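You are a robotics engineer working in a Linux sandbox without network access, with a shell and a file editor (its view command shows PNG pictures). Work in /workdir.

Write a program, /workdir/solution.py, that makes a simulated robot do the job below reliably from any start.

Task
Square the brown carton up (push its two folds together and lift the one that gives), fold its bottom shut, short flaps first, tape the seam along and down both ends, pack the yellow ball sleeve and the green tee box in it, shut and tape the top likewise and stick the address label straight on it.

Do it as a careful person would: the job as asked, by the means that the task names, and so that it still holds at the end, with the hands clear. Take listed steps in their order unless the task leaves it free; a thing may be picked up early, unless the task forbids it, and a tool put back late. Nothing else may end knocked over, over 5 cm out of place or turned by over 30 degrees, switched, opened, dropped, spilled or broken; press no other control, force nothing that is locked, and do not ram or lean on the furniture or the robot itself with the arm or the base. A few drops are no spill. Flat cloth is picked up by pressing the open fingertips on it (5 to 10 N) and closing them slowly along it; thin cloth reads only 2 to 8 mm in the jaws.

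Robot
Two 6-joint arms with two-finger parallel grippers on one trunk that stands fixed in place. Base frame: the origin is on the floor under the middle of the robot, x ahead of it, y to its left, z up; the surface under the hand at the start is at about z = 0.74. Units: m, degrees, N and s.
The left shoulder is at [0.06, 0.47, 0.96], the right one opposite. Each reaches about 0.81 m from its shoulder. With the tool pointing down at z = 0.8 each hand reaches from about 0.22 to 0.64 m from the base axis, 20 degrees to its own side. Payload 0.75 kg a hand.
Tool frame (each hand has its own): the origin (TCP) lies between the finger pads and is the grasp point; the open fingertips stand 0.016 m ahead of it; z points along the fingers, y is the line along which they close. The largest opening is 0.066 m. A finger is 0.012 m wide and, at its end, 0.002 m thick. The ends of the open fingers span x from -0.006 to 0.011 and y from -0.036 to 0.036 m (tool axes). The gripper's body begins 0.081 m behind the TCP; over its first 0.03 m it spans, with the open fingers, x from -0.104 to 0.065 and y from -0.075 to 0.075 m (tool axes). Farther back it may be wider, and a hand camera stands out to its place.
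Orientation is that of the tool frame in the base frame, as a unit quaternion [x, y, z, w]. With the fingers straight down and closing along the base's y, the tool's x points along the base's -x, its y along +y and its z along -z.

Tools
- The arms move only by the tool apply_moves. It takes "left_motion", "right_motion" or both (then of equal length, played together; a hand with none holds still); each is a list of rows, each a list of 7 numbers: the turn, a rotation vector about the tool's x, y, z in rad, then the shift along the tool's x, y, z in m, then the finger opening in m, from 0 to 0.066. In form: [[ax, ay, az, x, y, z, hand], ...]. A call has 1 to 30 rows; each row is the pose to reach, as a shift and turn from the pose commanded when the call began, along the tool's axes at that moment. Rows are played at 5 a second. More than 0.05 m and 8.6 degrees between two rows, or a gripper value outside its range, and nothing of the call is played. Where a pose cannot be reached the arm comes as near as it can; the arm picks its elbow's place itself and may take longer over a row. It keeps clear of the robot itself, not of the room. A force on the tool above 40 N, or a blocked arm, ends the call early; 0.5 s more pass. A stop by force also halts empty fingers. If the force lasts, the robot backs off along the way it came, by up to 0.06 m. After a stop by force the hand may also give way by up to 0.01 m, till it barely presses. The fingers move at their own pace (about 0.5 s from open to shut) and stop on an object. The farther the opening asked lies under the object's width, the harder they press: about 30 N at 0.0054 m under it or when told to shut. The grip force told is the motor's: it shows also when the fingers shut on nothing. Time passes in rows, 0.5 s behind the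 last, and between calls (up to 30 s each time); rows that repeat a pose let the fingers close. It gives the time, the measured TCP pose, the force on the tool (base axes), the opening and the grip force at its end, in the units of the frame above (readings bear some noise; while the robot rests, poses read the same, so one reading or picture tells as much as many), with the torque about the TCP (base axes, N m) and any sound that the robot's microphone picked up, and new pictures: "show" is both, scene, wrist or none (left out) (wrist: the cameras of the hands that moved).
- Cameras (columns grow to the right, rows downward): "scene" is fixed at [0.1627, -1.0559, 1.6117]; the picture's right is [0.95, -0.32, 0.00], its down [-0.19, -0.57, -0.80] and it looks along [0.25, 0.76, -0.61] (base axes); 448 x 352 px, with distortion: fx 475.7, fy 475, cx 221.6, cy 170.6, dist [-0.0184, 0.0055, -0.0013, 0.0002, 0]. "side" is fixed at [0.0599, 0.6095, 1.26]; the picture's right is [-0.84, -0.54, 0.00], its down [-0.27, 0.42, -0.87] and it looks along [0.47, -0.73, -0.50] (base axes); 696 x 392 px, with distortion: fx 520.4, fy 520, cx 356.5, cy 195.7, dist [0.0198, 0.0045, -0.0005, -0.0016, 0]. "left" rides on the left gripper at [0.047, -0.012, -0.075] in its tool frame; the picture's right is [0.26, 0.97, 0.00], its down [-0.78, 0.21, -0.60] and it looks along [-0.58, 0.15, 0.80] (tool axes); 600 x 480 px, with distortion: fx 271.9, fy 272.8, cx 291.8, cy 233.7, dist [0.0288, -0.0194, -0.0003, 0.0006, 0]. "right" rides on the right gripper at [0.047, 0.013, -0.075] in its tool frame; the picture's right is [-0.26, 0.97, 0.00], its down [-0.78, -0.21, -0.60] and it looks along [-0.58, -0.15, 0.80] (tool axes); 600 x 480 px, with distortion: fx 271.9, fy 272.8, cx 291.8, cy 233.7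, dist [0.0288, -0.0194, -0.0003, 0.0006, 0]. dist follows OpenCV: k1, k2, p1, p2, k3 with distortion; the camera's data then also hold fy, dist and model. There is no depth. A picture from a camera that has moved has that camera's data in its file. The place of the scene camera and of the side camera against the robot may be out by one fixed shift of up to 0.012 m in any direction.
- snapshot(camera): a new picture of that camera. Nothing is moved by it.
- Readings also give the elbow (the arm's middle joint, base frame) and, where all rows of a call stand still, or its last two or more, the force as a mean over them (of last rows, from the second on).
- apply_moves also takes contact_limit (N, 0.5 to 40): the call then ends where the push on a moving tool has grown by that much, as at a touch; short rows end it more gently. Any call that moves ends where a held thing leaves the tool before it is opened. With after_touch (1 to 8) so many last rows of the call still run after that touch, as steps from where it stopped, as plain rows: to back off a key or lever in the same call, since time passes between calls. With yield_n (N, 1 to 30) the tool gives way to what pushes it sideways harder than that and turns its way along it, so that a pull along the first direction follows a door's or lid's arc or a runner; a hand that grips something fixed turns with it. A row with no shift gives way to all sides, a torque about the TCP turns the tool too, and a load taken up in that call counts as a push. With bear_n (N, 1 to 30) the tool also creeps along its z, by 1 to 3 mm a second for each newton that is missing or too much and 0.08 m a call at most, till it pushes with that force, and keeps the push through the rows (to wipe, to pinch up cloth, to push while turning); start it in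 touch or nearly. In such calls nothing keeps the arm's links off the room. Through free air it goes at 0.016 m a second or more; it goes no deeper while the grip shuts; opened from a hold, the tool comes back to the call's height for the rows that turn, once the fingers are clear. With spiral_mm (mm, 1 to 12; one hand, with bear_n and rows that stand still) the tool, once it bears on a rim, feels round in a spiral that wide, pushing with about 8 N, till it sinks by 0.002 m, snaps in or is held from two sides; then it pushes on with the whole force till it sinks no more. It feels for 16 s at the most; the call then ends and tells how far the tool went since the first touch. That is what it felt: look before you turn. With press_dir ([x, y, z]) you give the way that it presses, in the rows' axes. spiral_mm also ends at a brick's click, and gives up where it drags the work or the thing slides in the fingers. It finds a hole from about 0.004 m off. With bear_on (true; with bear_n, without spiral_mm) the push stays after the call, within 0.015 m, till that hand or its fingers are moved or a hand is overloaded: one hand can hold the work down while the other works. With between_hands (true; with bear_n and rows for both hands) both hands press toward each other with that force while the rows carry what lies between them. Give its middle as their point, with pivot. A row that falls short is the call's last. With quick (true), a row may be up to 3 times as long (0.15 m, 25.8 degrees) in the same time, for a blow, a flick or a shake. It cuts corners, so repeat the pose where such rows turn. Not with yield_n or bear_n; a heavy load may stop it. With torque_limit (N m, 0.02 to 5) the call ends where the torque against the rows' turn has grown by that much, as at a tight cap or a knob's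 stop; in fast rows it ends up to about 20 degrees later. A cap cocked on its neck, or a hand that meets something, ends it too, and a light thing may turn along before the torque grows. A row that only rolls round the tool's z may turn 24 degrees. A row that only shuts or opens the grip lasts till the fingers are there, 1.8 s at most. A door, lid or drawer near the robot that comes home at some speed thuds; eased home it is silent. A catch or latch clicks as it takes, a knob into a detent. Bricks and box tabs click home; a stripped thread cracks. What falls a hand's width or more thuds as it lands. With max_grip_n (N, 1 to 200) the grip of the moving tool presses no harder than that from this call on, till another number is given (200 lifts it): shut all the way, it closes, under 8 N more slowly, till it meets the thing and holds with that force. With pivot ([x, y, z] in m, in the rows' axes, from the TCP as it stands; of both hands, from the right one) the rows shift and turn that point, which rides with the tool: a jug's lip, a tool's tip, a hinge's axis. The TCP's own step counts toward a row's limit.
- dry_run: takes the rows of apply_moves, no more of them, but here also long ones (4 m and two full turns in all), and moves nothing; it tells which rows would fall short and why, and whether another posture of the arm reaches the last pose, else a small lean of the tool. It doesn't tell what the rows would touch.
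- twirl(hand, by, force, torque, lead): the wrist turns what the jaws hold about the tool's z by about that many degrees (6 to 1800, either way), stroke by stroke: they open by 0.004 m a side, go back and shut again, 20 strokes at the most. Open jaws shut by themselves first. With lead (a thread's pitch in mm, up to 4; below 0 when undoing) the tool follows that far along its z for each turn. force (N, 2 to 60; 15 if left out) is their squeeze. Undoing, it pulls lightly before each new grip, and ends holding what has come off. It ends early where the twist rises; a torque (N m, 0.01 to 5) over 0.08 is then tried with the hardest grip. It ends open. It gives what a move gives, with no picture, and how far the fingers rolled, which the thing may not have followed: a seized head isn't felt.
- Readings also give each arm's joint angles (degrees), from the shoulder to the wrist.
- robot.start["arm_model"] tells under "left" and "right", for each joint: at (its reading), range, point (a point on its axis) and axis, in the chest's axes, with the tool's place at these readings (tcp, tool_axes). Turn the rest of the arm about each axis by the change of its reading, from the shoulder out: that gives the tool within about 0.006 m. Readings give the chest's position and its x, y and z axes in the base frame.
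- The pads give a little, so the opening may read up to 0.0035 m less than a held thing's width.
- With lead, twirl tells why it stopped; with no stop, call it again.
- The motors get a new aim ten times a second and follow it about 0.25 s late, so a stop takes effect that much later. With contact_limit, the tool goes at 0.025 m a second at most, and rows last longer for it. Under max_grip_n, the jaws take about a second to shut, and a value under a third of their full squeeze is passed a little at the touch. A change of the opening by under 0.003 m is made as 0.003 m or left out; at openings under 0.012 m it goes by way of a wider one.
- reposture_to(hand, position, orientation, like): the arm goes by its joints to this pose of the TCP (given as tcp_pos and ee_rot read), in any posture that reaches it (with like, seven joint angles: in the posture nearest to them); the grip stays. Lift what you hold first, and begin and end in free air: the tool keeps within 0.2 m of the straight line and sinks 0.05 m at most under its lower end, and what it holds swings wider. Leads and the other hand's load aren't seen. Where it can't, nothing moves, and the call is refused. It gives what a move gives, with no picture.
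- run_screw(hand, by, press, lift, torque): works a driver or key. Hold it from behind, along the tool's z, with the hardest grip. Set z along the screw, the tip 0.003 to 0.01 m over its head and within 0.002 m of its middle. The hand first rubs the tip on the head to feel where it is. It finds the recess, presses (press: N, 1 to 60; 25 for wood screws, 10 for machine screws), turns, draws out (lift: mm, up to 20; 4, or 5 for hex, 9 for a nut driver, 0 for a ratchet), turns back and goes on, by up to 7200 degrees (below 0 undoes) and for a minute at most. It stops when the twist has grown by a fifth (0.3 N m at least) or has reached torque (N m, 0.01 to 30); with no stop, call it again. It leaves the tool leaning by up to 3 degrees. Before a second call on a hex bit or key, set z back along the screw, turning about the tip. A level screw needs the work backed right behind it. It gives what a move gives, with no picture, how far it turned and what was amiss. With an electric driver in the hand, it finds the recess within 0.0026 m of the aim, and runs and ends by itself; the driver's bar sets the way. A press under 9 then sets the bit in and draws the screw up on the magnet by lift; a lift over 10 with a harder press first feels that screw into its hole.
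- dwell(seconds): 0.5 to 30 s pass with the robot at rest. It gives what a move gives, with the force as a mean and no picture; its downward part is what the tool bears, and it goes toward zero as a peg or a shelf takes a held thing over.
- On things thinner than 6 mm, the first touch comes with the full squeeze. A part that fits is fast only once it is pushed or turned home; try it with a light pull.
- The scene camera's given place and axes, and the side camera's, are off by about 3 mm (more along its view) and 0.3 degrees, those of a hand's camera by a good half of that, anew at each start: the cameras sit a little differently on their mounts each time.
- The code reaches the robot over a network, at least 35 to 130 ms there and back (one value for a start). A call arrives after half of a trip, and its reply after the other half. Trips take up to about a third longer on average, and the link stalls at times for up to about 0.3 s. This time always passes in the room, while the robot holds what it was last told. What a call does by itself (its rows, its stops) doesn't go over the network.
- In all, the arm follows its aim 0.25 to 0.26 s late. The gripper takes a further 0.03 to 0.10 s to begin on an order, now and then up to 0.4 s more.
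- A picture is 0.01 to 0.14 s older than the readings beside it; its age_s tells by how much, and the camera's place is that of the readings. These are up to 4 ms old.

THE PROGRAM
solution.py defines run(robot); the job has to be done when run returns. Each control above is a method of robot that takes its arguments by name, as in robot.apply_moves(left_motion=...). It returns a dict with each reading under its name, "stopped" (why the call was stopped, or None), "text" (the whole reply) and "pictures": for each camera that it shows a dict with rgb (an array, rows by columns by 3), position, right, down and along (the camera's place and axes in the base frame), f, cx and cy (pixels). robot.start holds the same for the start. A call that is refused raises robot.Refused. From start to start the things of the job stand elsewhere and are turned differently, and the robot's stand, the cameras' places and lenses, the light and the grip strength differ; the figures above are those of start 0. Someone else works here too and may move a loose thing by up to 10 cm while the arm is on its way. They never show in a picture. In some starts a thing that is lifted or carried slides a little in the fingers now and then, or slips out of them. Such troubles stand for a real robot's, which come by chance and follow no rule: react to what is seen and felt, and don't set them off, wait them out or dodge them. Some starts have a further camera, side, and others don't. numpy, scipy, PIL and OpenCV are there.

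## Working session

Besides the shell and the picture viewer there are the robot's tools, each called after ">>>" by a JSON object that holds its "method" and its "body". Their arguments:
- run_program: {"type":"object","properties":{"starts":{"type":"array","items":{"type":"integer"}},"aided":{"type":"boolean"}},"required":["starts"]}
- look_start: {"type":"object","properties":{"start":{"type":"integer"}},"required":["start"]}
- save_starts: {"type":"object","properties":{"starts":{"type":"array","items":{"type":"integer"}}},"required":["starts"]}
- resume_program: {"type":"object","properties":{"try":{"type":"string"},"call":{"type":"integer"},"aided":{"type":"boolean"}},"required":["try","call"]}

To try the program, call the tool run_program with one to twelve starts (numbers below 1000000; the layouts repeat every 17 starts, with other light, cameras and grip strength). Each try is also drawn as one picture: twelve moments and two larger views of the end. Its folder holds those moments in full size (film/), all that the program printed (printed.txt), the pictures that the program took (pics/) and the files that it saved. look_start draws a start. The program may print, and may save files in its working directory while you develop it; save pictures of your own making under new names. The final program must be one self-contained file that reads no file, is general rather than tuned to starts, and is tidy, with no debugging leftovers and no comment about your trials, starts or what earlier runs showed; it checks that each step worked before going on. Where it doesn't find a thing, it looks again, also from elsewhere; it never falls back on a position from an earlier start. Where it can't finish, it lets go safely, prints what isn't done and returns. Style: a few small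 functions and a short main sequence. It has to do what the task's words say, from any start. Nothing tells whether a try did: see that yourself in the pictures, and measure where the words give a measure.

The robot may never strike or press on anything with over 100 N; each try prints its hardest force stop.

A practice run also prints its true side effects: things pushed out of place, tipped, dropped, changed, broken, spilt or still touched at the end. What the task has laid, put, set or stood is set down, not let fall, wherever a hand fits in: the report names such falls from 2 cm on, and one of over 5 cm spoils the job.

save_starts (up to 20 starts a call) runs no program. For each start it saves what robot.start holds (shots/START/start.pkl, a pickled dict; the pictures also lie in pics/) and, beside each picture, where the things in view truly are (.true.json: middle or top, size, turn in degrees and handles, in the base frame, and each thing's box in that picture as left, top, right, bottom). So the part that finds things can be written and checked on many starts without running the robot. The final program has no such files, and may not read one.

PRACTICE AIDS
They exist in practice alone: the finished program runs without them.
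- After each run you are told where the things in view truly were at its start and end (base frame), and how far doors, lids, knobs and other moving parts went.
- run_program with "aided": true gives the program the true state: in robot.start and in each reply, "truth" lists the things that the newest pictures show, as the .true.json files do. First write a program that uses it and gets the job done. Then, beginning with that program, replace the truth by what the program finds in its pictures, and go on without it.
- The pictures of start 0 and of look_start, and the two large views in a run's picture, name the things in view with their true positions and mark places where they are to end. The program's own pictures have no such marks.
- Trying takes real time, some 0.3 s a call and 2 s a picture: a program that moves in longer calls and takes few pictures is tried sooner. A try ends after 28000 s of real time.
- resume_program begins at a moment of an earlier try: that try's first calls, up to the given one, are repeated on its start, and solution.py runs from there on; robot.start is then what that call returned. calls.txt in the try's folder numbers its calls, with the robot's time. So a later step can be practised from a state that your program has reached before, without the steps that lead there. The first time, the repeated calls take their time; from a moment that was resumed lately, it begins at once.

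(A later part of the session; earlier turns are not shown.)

View /workdir/v/a.png

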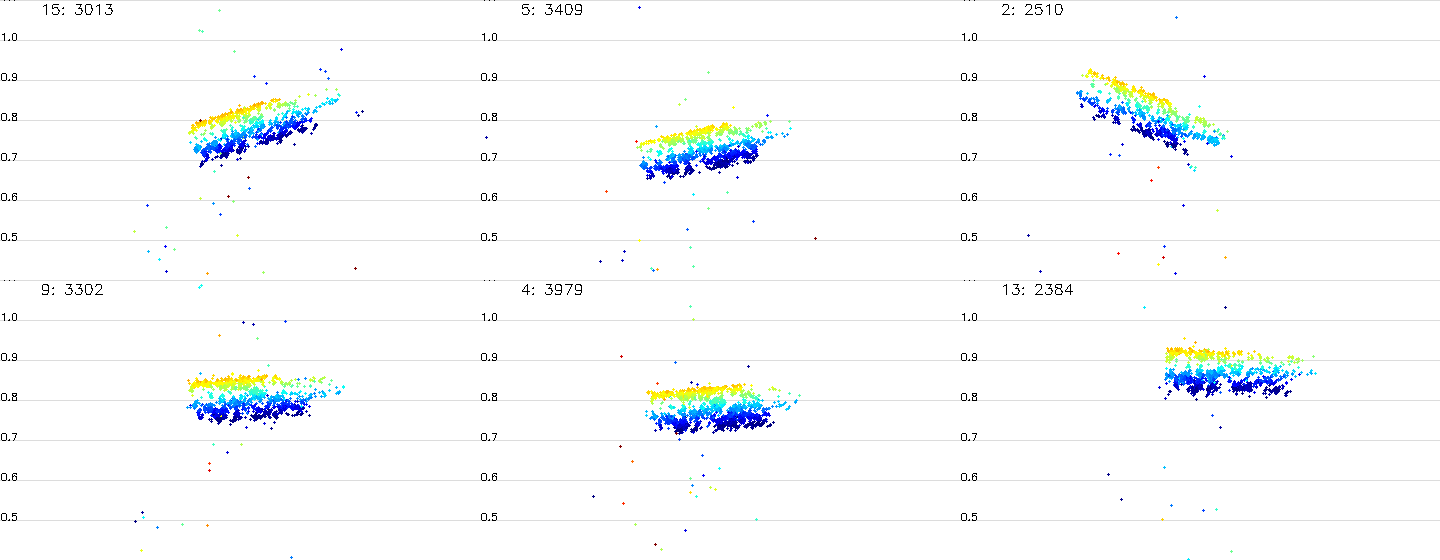

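```bash
cd /workdir/new && wc -l *.py && cat a_geom.py c_motion.py
```

```text
   270 a_geom.py
   210 b_vision.py
   320 c_motion.py
   291 d_things.py
   719 e_steps.py
    34 f_main.py
   203 h.py
     8 lay.py
    11 mk.py
    39 mock.py
    12 mock0.py
    27 off.py
    19 pl.py
    12 t1.py
    13 t2.py
    38 t3.py
    35 t4.py
    41 t5.py
     8 t6.py
    24 t7.py
    22 x1.py
    27 x2.py
  2383 total
"""Set up a flat carton, pack it, tape it and label it, with two arms and their cameras.

Lengths are in metres and angles in degrees, but joint angles and rotation vectors are in radians.
A pose is a 4 x 4 matrix in the base frame. A box is a pair of a pose and three half sizes.
"""
import copy
from contextlib import suppress
from functools import partial
from itertools import combinations, product

import cv2
import numpy as np
from scipy.spatial.transform import Rotation

X, Y, Z = np.eye(3)
TABLE = 0.74
RANDOM = np.random.default_rng(0)


class Failed(Exception):
    """A step that did not work out."""


# ---------------------------------------------------------------- geometry

def unit(v):
    return np.asarray(v, float) / np.linalg.norm(v, axis=-1, keepdims=True)


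def turned(rotation_vector):
    return cv2.Rodrigues(np.asarray(rotation_vector, float))[0]


def rot(axis, degrees):
    return turned(unit(axis) * np.radians(degrees))


def rotvec(R):
    return Rotation.from_matrix(R[:3, :3]).as_rotvec()


def heading(degrees):
    return rot(Z, degrees) @ X


def bearing(v):
    return np.degrees(np.arctan2(v[1], v[0]))


def tilt(toward, degrees):
    """Straight down, but leaning toward a level direction."""
    return unit(toward) * np.sin(np.radians(degrees)) - Z * np.cos(np.radians(degrees))


def axes(z, x=None, y=None):
    """The rotation with this z axis and, as nearly as may be, this x or y axis."""
    z = unit(z)
    y = unit(np.cross(z, x) if y is None else y - z * np.dot(y, z))
    return np.column_stack([np.cross(y, z), y, z])


def pose(position=(0, 0, 0), R=np.eye(3)):
    T = np.eye(4)
    T[:3, :3], T[:3, 3] = R, position
    return T


def inv(T):
    return pose(-T[:3, :3].T @ T[:3, 3], T[:3, :3].T)


def at(T, points):
    return np.asarray(points, float) @ T[:3, :3].T + T[:3, 3]


def moved(T, shift):
    return pose(T[:3, 3] + shift, T[:3, :3])


def swung(T, R):
    return pose(T[:3, 3], R @ T[:3, :3])


def distance(A, B):
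    return np.linalg.norm(A[:3, 3] - B[:3, 3])


def angle(A, B):
    return np.degrees(np.arccos(np.clip(((A[:3, :3] * B[:3, :3]).sum() - 1) / 2, -1, 1)))


def blend(A, B, share):
    return pose((1 - share) * A[:3, 3] + share * B[:3, 3], A[:3, :3] @ turned(share * rotvec(inv(A) @ B)))


def steps(A, goals, step, turn):
    """Poses that lead from A through the goals, at most this far apart."""
    out = []
    for B in goals:
        n = int(np.ceil(max(distance(A, B) / step, angle(A, B) / turn, 1)))
        out += [blend(A, B, (k + 1) / n) for k in range(n)]
        A = B
    return out


def block(corner, opposite):
    return pose((np.array(corner) + opposite) / 2), np.abs(np.array(opposite) - corner) / 2


def carried(T, boxes):
    return [(T @ B, half) for B, half in boxes]


def stacked(boxes):
    return [np.array(part) for part in zip(*boxes)]


def place(boxes, owner, local):
    """Points in the boxes, each given by its box's index and by coordinates from -1 to 1."""
    T, half = stacked(boxes)
    return np.einsum("nij,nj->ni", T[owner, :3, :3], local * half[owner]) + T[owner, :3, 3]


def corners(boxes):
    signs = np.array(list(product((-1, 1), repeat=3)))
    return place(boxes, np.repeat(np.arange(len(boxes)), 8), np.tile(signs, (len(boxes), 1)))


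def gap(these, those):
    """How far apart two lists of boxes are at least, up to 0.1; below 0 where they overlap."""
    if not those:
        return 0.1
    (A, half_a), (B, half_b) = stacked(these), stacked(those)
    between = np.einsum("aij,abi->abj", A[:, :3, :3], B[None, :, :3, 3] - A[:, None, :3, 3])
    outside = np.linalg.norm(np.maximum(np.abs(between) - half_a[:, None], 0), axis=2)
    a, b = np.nonzero(outside - np.linalg.norm(half_b, axis=1) < 0.1)
    R = np.einsum("nij,nik->nkj", A[a, :3, :3], B[b, :3, :3])
    ways = np.concatenate([np.broadcast_to(np.eye(3), R.shape), R, *[np.cross(e, R) for e in np.eye(3)]], 1)
    ways = ways / (np.linalg.norm(ways, axis=2, keepdims=True) + 1e-9)
    apart = (np.abs(ways @ between[a, b, :, None]) - np.abs(ways) @ half_a[a, :, None]
             - np.abs(ways @ R.transpose(0, 2, 1)) @ half_b[b, :, None])
    return np.where(np.abs(ways).max(2) > 0.5, apart[..., 0], -1).max(1).min(initial=0.1)


def lacking(room, wanted):
    """A cost for having less room than is wanted."""
    return (max(wanted - room, 0) / wanted) ** 2


def first_hit(boxes, origin, rays):
    """How far along each ray the nearest of the boxes lies; inf where there is none."""
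    nearest = np.full(len(rays), np.inf)
    for T, half in boxes:
        start, way = at(inv(T), origin), rays @ T[:3, :3] + 1e-12
        a, b = (-half - start) / way, (half - start) / way
        enter, leave = np.minimum(a, b).max(1), np.maximum(a, b).min(1)
        nearest = np.where((0 < enter) & (enter < leave), np.minimum(nearest, enter), nearest)
    return nearest


# ---------------------------------------------------------------- kinematics

SIDES = ("left", "right")
SIGN = {"left": -1.0, "right": 1.0}
SHOULDER = {"left": np.array([0.06, 0.47, 0.96]), "right": np.array([0.06, -0.47, 0.96])}
LOWEST, HIGHEST = np.radians([[-175, -104, 2, -175, -105, -175], [175, 70, 178, 175, 126, 175]])
HOME = np.radians([15, -5, 90, 0, 85, 0])
HAND, OPEN = 0.2, 0.066
PALM = [block([-0.022, -0.075, -0.072], [0.022, 0.075, -0.1]), block([0.022, -0.03, -0.073], [0.065, 0.03, -0.1]),
        block([-0.115, -0.035, -0.09], [-0.04, 0.035, -0.137]), block([-0.03, -0.03, -0.1], [0.03, 0.03, -0.22])]


def tool(tip, z, x=None, y=None):
    """The tool pose that has its fingertips at this point."""
    R = axes(z, x, y)
    return pose(tip - 0.016 * R[:, 2], R)


def backed(T, by):
    return T @ pose(-by * Z)


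class Chain:
    """An arm's geometry. `error` holds its joints' offsets, its base's shift and turn, and its links' excess lengths."""

    def __init__(self, side, error=np.zeros(14)):
        self.signs, self.offset = np.array([SIGN[side], 1, 1, SIGN[side], 1, SIGN[side]]), error[:6]
        self.base = pose(SHOULDER[side] + error[6:9], turned(error[9:12]))
        self.upper_arm, self.forearm = np.array([0.0595, 0, 0.3 + error[12]]), 0.3 + error[13]

    def shifted(self, by):
        other = copy.copy(self)
        other.base = moved(self.base, by)
        return other

    def places(self, q):
        """The elbow's place, the wrist's place and the tool's pose at these joint readings."""
        a = self.signs * (q + self.offset)
        R = self.base[:3, :3] @ turned(a[0] * Z) @ turned(a[1] * Y)
        elbow = self.base[:3, 3] + R @ self.upper_arm
        R = R @ turned(a[2] * Y)
        wrist = elbow + self.forearm * R[:, 2]
        R = R @ turned(a[3] * Z) @ turned(a[4] * Y) @ turned(a[5] * Z)
        return elbow, wrist, pose(wrist + HAND * R[:, 2], R)

    def forward(self, q):
        return self.places(q)[2]

    def solutions(self, T):
        """All joint readings, with the elbow up, that give this tool pose."""
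        T = inv(self.base) @ T
        reach, upper, fore = T[:3, 3] - HAND * T[:3, 2], np.linalg.norm(self.upper_arm), self.forearm
        cosine = (reach @ reach - upper ** 2 - fore ** 2) / (2 * upper * fore)
        if abs(cosine) > 1:
            return []
        bend, yaw, crook = np.arccos(cosine), np.arctan2(reach[1], reach[0]), np.arcsin(self.upper_arm[0] / upper)
        lift = np.arctan2(np.hypot(*reach[:2]), reach[2]) - np.arctan2(fore * np.sin(bend), upper + fore * cosine)
        M = (turned(yaw * Z) @ turned((lift + bend) * Y)).T @ T[:3, :3]
        both = [[yaw, lift - crook, bend + crook, np.arctan2(k * M[1, 2], k * M[0, 2]),
                 k * np.arccos(np.clip(M[2, 2], -1, 1)), np.arctan2(k * M[2, 1], -k * M[2, 0])] for k in (1, -1)]
        return [q for q in self.signs * both - self.offset if np.all(LOWEST <= q) and np.all(q <= HIGHEST)]

    def follow(self, q, poses):
        """The joint readings that lead on from q through the poses, or None."""
        qs = [q]
        for T in poses:
            near = [q for q in self.solutions(T) if np.abs(q - qs[-1]).max() < 0.9]
            if not near:
                return None
            qs.append(near[0])
        return qs[1:]

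    def postures(self, path):
        """The ways in which the arm can follow a path: how awkward each is, and its joint readings."""
        if not all(map(self.solutions, path)):
            return
        poses = steps(path[0], path, 0.025, 10)
        for qs in filter(None, [self.follow(first, poses) for first in self.solutions(path[0])]):
            room = np.minimum(qs - LOWEST, HIGHEST - qs).min(0) - [0, 0, 0.2, 0, 0, 0]
            tight = np.maximum(0.35 - np.r_[room, np.abs(qs)[:, 4].min()], 0)
            if room.min() > 0.1:
                yield 20 * tight @ tight + 0.03 * np.abs(qs)[:, [3, 5]].max(0).sum(), qs

    def lag(self, q, way, load, push):
        """How far each joint rests from its command: last moved that way, with a load in kg, pushing with a force."""
        def work(q):
            elbow, wrist, T = self.places(q)
            weight = 9.8 * (1.1 * elbow[2] + 0.9 * wrist[2] + 0.9 * (T[2, 3] - 0.09 * T[2, 2]))
            return np.array([weight, T[:3, 3] @ (push + 9.8 * load * Z)])

        own, outer = (work(q) - [work(q + 1e-4 * u) for u in np.eye(6)]).T / 1e-4
        friction = [0.1, 0.12, 0.2, 0.22, 0.22, 0.2] + np.abs(own) * [0, 0.06, 0.055, 0, 0, 0]
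        sag = own * [0, 0.106, 0.105, 0.5, 0.33, 0] + outer * [0.72, 0.17, 0.17, 0.55, 0.4, 0.5]
        return np.radians(sag - way * friction)


def travelled(a, b):
    """How far a part of the arm may move between two sets of joint angles."""
    return np.abs(b - a) @ [0.6, 0.6, 0.45, 0.22, 0.22, 0.15]


def fingers(width):
    sections = (0.01, 0.006, 0.016, -0.005), (0.018, 0.015, -0.005, -0.03), (0.026, 0.024, -0.03, -0.072)
    return [block([-x, k * width / 2, front], [x, k * (width / 2 + y), back])
            for k in (1, -1) for x, y, front, back in sections]


def limb(a, b):
    R = axes(b - a, y=np.cross(b - a, Z + 1e-3 * X))
    return pose((a + b) / 2, R), np.array([0.03, 0.03, np.linalg.norm(b - a) / 2 + 0.02])


# ---------------------------------------------------------------- the robot

FURNITURE = [block([0, -2, 0], [2, 2, TABLE]), block([-0.3, -0.6, 0], [0.19, 0.6, 0.83])]


class Arm:
    """One arm. The robot reckons by the `nominal` chain; true poses come from `chain`, which is the `calibrated` one,
    shifted by what the hand's camera last saw."""

    def __init__(self, rig, side):
        self.rig, self.side, self.camera = rig, side, None
        self.chain = self.calibrated = self.nominal = Chain(side)
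        self.held, self.in_hand, self.origin, self.grip = None, None, None, OPEN
        self.halt()

    def halt(self):
        """Take the place where the arm is as the one that it was sent to."""
        self.goal, self.sent, self.way = self.q, self.nominal.forward(self.q), np.zeros(6)
        self.push = self.pushed = np.zeros(3)

    @property
    def q(self):
        return np.radians(np.delete(self.rig.last[f"{self.side}_joint angles"], 2))

    @property
    def width(self):
        return self.rig.last[f"{self.side}_width"]

    @property
    def tcp(self):
        return self.chain.forward(self.q)

    @property
    def aim(self):
        return self.chain.forward(self.goal)

    def take(self, thing):
        """From now on the thing goes with the hand."""
        self.held, self.in_hand, self.origin, thing.floor = thing, inv(self.tcp) @ thing.T, thing.T, None

    def leave(self, T, floor=TABLE):
        """The thing that was held now rests about at T."""
        self.held.T, self.held.floor = T, floor
        self.held.grounded()
        self.held = None

    def body(self, q):
        elbow, wrist, T = self.chain.places(q)
        return carried(T, PALM) + [limb(elbow, wrist)]

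    def front(self, q):
        load = carried(self.in_hand, self.held.parts()) if self.held else []
        return carried(self.chain.forward(q), fingers(self.width) + load)

    def obstacles(self, but=None):
        other = self.rig.arms[self.side == "left"]
        return self.rig.furniture + self.rig.boxes(but, self.held) + other.body(other.goal) + other.front(other.goal)

    def command(self, q, way, push):
        """The pose to ask for, so that the arm gets to these joint angles in spite of sag and friction."""
        return self.nominal.forward(q - self.chain.lag(q, way, self.held.mass if self.held else 0, push))

    def plan(self, poses):
        """For each pose the joint angles, the way in which each joint last moved, and the command."""
        qs, way, plan = self.chain.follow(self.goal, poses), self.way, []
        if qs is None:
            raise Failed(f"the {self.side} hand cannot follow its path")
        for before, q, push in zip([self.goal] + qs, qs, np.linspace(self.pushed, self.push, len(qs) + 1)[1:]):
            way = np.clip(way + (q - before) / 0.003, -1, 1)
            plan.append((q, way, self.command(q, way, push)))
        return plan

    def move(self, *goals, grip=None, step=0.025, **options):
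        return self.rig.play({self: steps(self.aim, goals, step, 6)}, grip, **options)

    def shift(self, by, **options):
        return self.move(moved(self.aim, by), **options)

    def jaws(self, width, force=200):
        self.move(self.aim, self.aim, grip=width, max_grip_n=force)

    def grasp(self, T, force, least, most):
        """Go to T and shut the jaws there, on something of a thickness within these bounds."""
        self.move(T, step=0.012)
        self.jaws(0, force)
        if not least <= self.width <= most:
            raise Failed(f"the {self.side} hand missed its hold")

    def let_go(self, width=0.035):
        self.push = np.zeros(3)
        self.jaws(width)
        self.move(backed(self.aim, 0.06), step=0.015)

    def lift_off(self):
        self.push = np.zeros(3)
        self.move(moved(self.aim, 0.015 * Z), backed(moved(self.aim, 0.015 * Z), 0.04), step=0.008)

    def press(self, force, T):
        """Press with this force on what lies about at T; gives how far off it turned out to be."""
        self.push, offset = force, np.zeros(3)
        for _ in range(6):
            self.move(moved(T, offset), moved(T, offset), step=0.005)
            sunk = (self.tcp - self.aim)[:3, 3] @ unit(force)
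            offset = offset + sunk * unit(force)
            if abs(sunk) < 0.0015:
                return offset
        raise Failed(f"the {self.side} hand found nothing to press on")

    def repose(self, q):
        """Go to these joint angles by the joints."""
        way = np.sign(q - self.goal)
        T = self.command(q, way, self.push)
        try:
            self.rig.note(self.rig.robot.reposture_to(
                hand=self.side, position=T[:3, 3].tolist(), like=np.insert(np.degrees(q), 2, 0).tolist(),
                orientation=Rotation.from_matrix(T[:3, :3]).as_quat().tolist()))
            self.sent, self.goal, self.way, self.pushed = T, q, way, self.push
        except self.rig.robot.Refused:
            if np.abs(q - self.goal).max() < 0.1:
                raise Failed(f"the {self.side} arm finds no way") from None
            self.repose((self.goal + q) / 2)
            self.repose(q)

    def route(self, q):
        """Joint angles to pass on the way to q, round whatever is in the way."""
        boxes = self.obstacles()
        ends = [(end, gap(self.body(end) + self.front(end), boxes) - 0.002) for end in (self.goal, q)]

        def clear(a, b):
            share = 0.0
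            while True:
                here = a + (b - a) * min(share, 1)
                room = gap(self.body(here) + self.front(here), boxes)
                if room < min(0.03, *[least + 0.07 * travelled(here, end) for end, least in ends]):
                    return False
                if share >= 1:
                    return True
                share += max(0.025, room) / (travelled(a, b) + 1e-9)

        trees = [[self.goal]], [[q]]
        for turn in range(3000):
            grown, other = trees[turn % 2], trees[1 - turn % 2]
            path = grown[RANDOM.integers(len(grown))]
            if turn:
                step = RANDOM.uniform(0.1, 0.9) * RANDOM.normal([0, -0.3, -0.1, 0, 0, 0], [0.5, 0.3, 0.3, 0.7, 0.7, 0.7])
                via = np.clip(path[-1] + step, LOWEST + [0, 0.9, 0.3, 0.1, 0.1, 0.1], HIGHEST - [0, 0.1, 0.5, 0.1, 0.1, 0.1])
                if not clear(via, path[-1]):
                    continue
                path = path + [via]
                grown.append(path)
            rest = min(other, key=lambda branch: travelled(branch[-1], path[-1]))
            if clear(path[-1], rest[-1]):
                path, route = rest + path[::-1] if turn % 2 else path + rest[::-1], []
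                while len(path) > 1:
                    path = path[next(k for k in range(len(path) - 1, 0, -1) if k == 1 or clear(path[0], path[k])):]
                    route.append(path[0])
                return route
        raise Failed(f"the {self.side} arm finds no free way")

    def travel(self, q):
        self.chain = self.calibrated
        for via in self.route(q):
            for between in np.linspace(self.goal, via, int(np.abs(via - self.goal).max() / 1.3) + 2)[1:]:
                self.repose(between)
                if self.rig.last.get("stopped"):
                    self.halt()
                    raise Failed(f"the {self.side} arm was stopped on its way")

    def choose(self, path, options=((),), work=None, boxes=None, dislike=None, margin=0.012):
        """The option whose path(*option) is easiest and clearest: its cost, itself and its first joint angles.

        The hand keeps clear of the boxes; the fingers and what they hold keep clear of all things but the `work`."""
        boxes, others, best = boxes or self.obstacles(), self.rig.boxes(work, self.held), (np.inf, None, None)
        ways = [(cost + (dislike(*option) if dislike else 0), option, qs)
                for option in options for cost, qs in self.chain.postures(path(*option))]
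        for cost, option, qs in sorted(ways, key=lambda way: way[0]):
            if cost >= best[0]:
                break
            room = min(gap([box for q in qs for box in self.body(q)], boxes),
                       gap([box for q in qs for box in self.front(q)], others))
            cost += 2 * lacking(room, margin)
            if cost < best[0] and room > -0.004:
                best = cost, option, qs[0]
        return best

    def begin(self, path, options=((),), work=None, width=None, look=True, **rules):
        """Go to the start of the best path and give its option; choose anew if the work is seen to be elsewhere."""
        options = list(options)
        if width is not None and width != self.grip:
            self.jaws(width)
        for _ in range(4):
            _, option, q = self.choose(path, options, work, **rules)
            if option is None:
                raise Failed(f"the {self.side} hand has no room for its work")
            self.travel(q)
            if not (work and look):
                return option
            if self.rig.locate(work) < 0.015:
                self.move(path(*option)[0])
                return option
        raise Failed(f"the {work.name} does not stay in place")

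    def watch(self, thing, around=80):
        """Go out of the way, to where the hand's camera looks at a thing from about this far round on its own side."""
        def path(azimuth, lean, away):
            toward = heading(SIGN[self.side] * azimuth)
            R = axes(tilt(toward, lean), x=-toward)
            return [pose(thing.T[:3, 3] - R @ at(self.camera.mount, away * unit([0, -0.25, 1])), R)]

        self.begin(path, product(range(-20, 121, 20), (0, 15, 30, 45), (0.42, 0.52, 0.65, 0.8)), margin=0.05,
                   dislike=lambda azimuth, lean, away: abs(azimuth - around) / 100 + abs(lean - 15) / 200 + 3 * away)


class Rig:
    """Both arms, the cameras, and what is known of the room."""

    def __init__(self, robot):
        self.robot, self.last = robot, robot.start
        self.furniture, self.things = FURNITURE, []
        self.arms = self.left, self.right = Arm(self, "left"), Arm(self, "right")
        self.cameras = []
        for name, picture in robot.start["pictures"].items():
            arm, T = dict(zip(SIDES, self.arms)).get(name), pose(picture["position"], axes(picture["along"], x=picture["right"]))
            self.cameras.append(Camera(name, picture, inv(arm.tcp) @ T if arm else T, arm))
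            if arm:
                arm.camera = self.cameras[-1]

    def boxes(self, *but):
        return [box for thing in self.things if thing not in but for box in thing.boxes()]

    def note(self, reply):
        self.last = reply
        for arm in self.arms:
            if arm.held:
                arm.held.T = arm.tcp @ arm.in_hand

    def heard(self, sound):
        return any(line.startswith("heard") and sound in line for line in self.last["text"].splitlines())

    def rows(self, paths, grip):
        """Plans for paths of equal length, with their steps split to the size that a row may have."""
        rows = {arm: [] for arm in paths}
        widths = {arm: np.broadcast_to(arm.grip if grip is None else grip, len(path)) for arm, path in paths.items()}
        for k, step in enumerate(zip(*[arm.plan(path) for arm, path in paths.items()])):
            before = [rows[arm][-1][2] if k else arm.sent for arm in paths]
            n = max(len(steps(A, [B], 0.048, 8.3)) for A, (_, _, B) in zip(before, step))
            for arm, A, (q, way, B) in zip(paths, before, step):
                rows[arm] += [(q, way, blend(A, B, (i + 1) / n), widths[arm][k]) for i in range(n)]
        return rows

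    def play(self, paths, grip=None, **options):
        """Play the arms' paths together; tells whether a touch that was asked for ended them."""
        rows = self.rows(paths, grip)
        for first in range(0, max(map(len, rows.values())), 30):
            batch = {arm: rows[arm][first:first + 30] for arm in paths}
            motions = {f"{arm.side}_motion": [[*rotvec(inv(arm.sent) @ T), *(inv(arm.sent) @ T)[:3, 3], float(width)]
                                              for _, _, T, width in batch[arm]] for arm in paths}
            self.note(self.robot.apply_moves(**motions, **options))
            stopped, short = self.last["stopped"], [arm for arm in paths if f"{arm.side} hand out of reach" in self.last["text"]]
            for arm in paths:
                (arm.goal, arm.way, arm.sent, arm.grip), arm.pushed = batch[arm][-1], arm.push
                if stopped or arm in short:
                    arm.halt()
                if stopped and "row's line" in stopped:
                    arm.sent = arm.command(arm.q, arm.way, arm.push)
                if stopped and arm.held and f"({arm.side} hand): the held thing left" in stopped:
                    arm.leave(pose(arm.held.T[:3, 3], arm.origin[:3, :3]))
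            for arm in short:
                arm.repose(arm.goal)
            if stopped and "contact_limit" in options and "held thing left" not in stopped:
                return True
            if short or stopped:
                raise Failed(f"a move ended early ({stopped or 'out of reach'})")
        return False

    def both(self, *pairs, step=0.025, turn=6.0):
        """Move the hands together through pairs of poses."""
        paths = {arm: [arm.aim] for arm in self.arms}
        for pair in pairs:
            n = max(len(steps(path[-1], [T], step, turn)) for path, T in zip(paths.values(), pair))
            for path, T in zip(paths.values(), pair):
                path += [blend(path[-1], T, (k + 1) / n) for k in range(n)]
        self.play({arm: path[1:] for arm, path in paths.items()})

    def view(self, camera):
        parts = []
        for arm in self.arms:
            parts += carried(arm.tcp, fingers(arm.width))
            if arm is not camera.arm:
                parts += arm.body(arm.q) + [limb(SHOULDER[arm.side], arm.chain.places(arm.q)[0])]
        return View(camera, camera.arm.tcp @ camera.mount if camera.arm else camera.mount).without(parts)

    def shoot(self, view):
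        return view.develop(self.robot.snapshot(camera=view.camera.name)["pictures"][view.camera.name])

    def views(self, points):
        """New pictures from the cameras that have some of the points in view."""
        self.note(self.robot.dwell(seconds=0.5))
        return [self.shoot(view) for view in map(self.view, self.cameras) if view.sees(points).mean() > 0.15]

    def locate(self, *things, reach=(0.12, 0.12, 0.5)):
        """Bring the poses of things, and those of the hands, up to date; gives how far off the first thing was."""
        views, before = self.views(scatter(things[0].looks(), 60)), corners(things[0].boxes())
        for view, shifted in zip(views, sight(views, things, self.boxes(*things), reach)):
            if view.camera.arm:
                view.camera.arm.chain = view.camera.arm.chain.shifted((shifted.T - view.T)[:3, 3])
        for arm in self.arms:
            if arm.held in things:
                arm.in_hand = inv(arm.tcp) @ arm.held.T
        return np.linalg.norm(corners(things[0].boxes()) - before, axis=1).max()

    def shows(self, colour, points):
        """The share of the points at which the cameras see this colour."""
        votes = np.zeros(len(points))
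        for view in self.views(points):
            free = first_hit(self.boxes(), view.T[:3, 3], points - view.T[:3, 3]) > 1
            votes += free * sample(view.likeness(colour), view.project(points))
        return np.mean(votes > 0)
```

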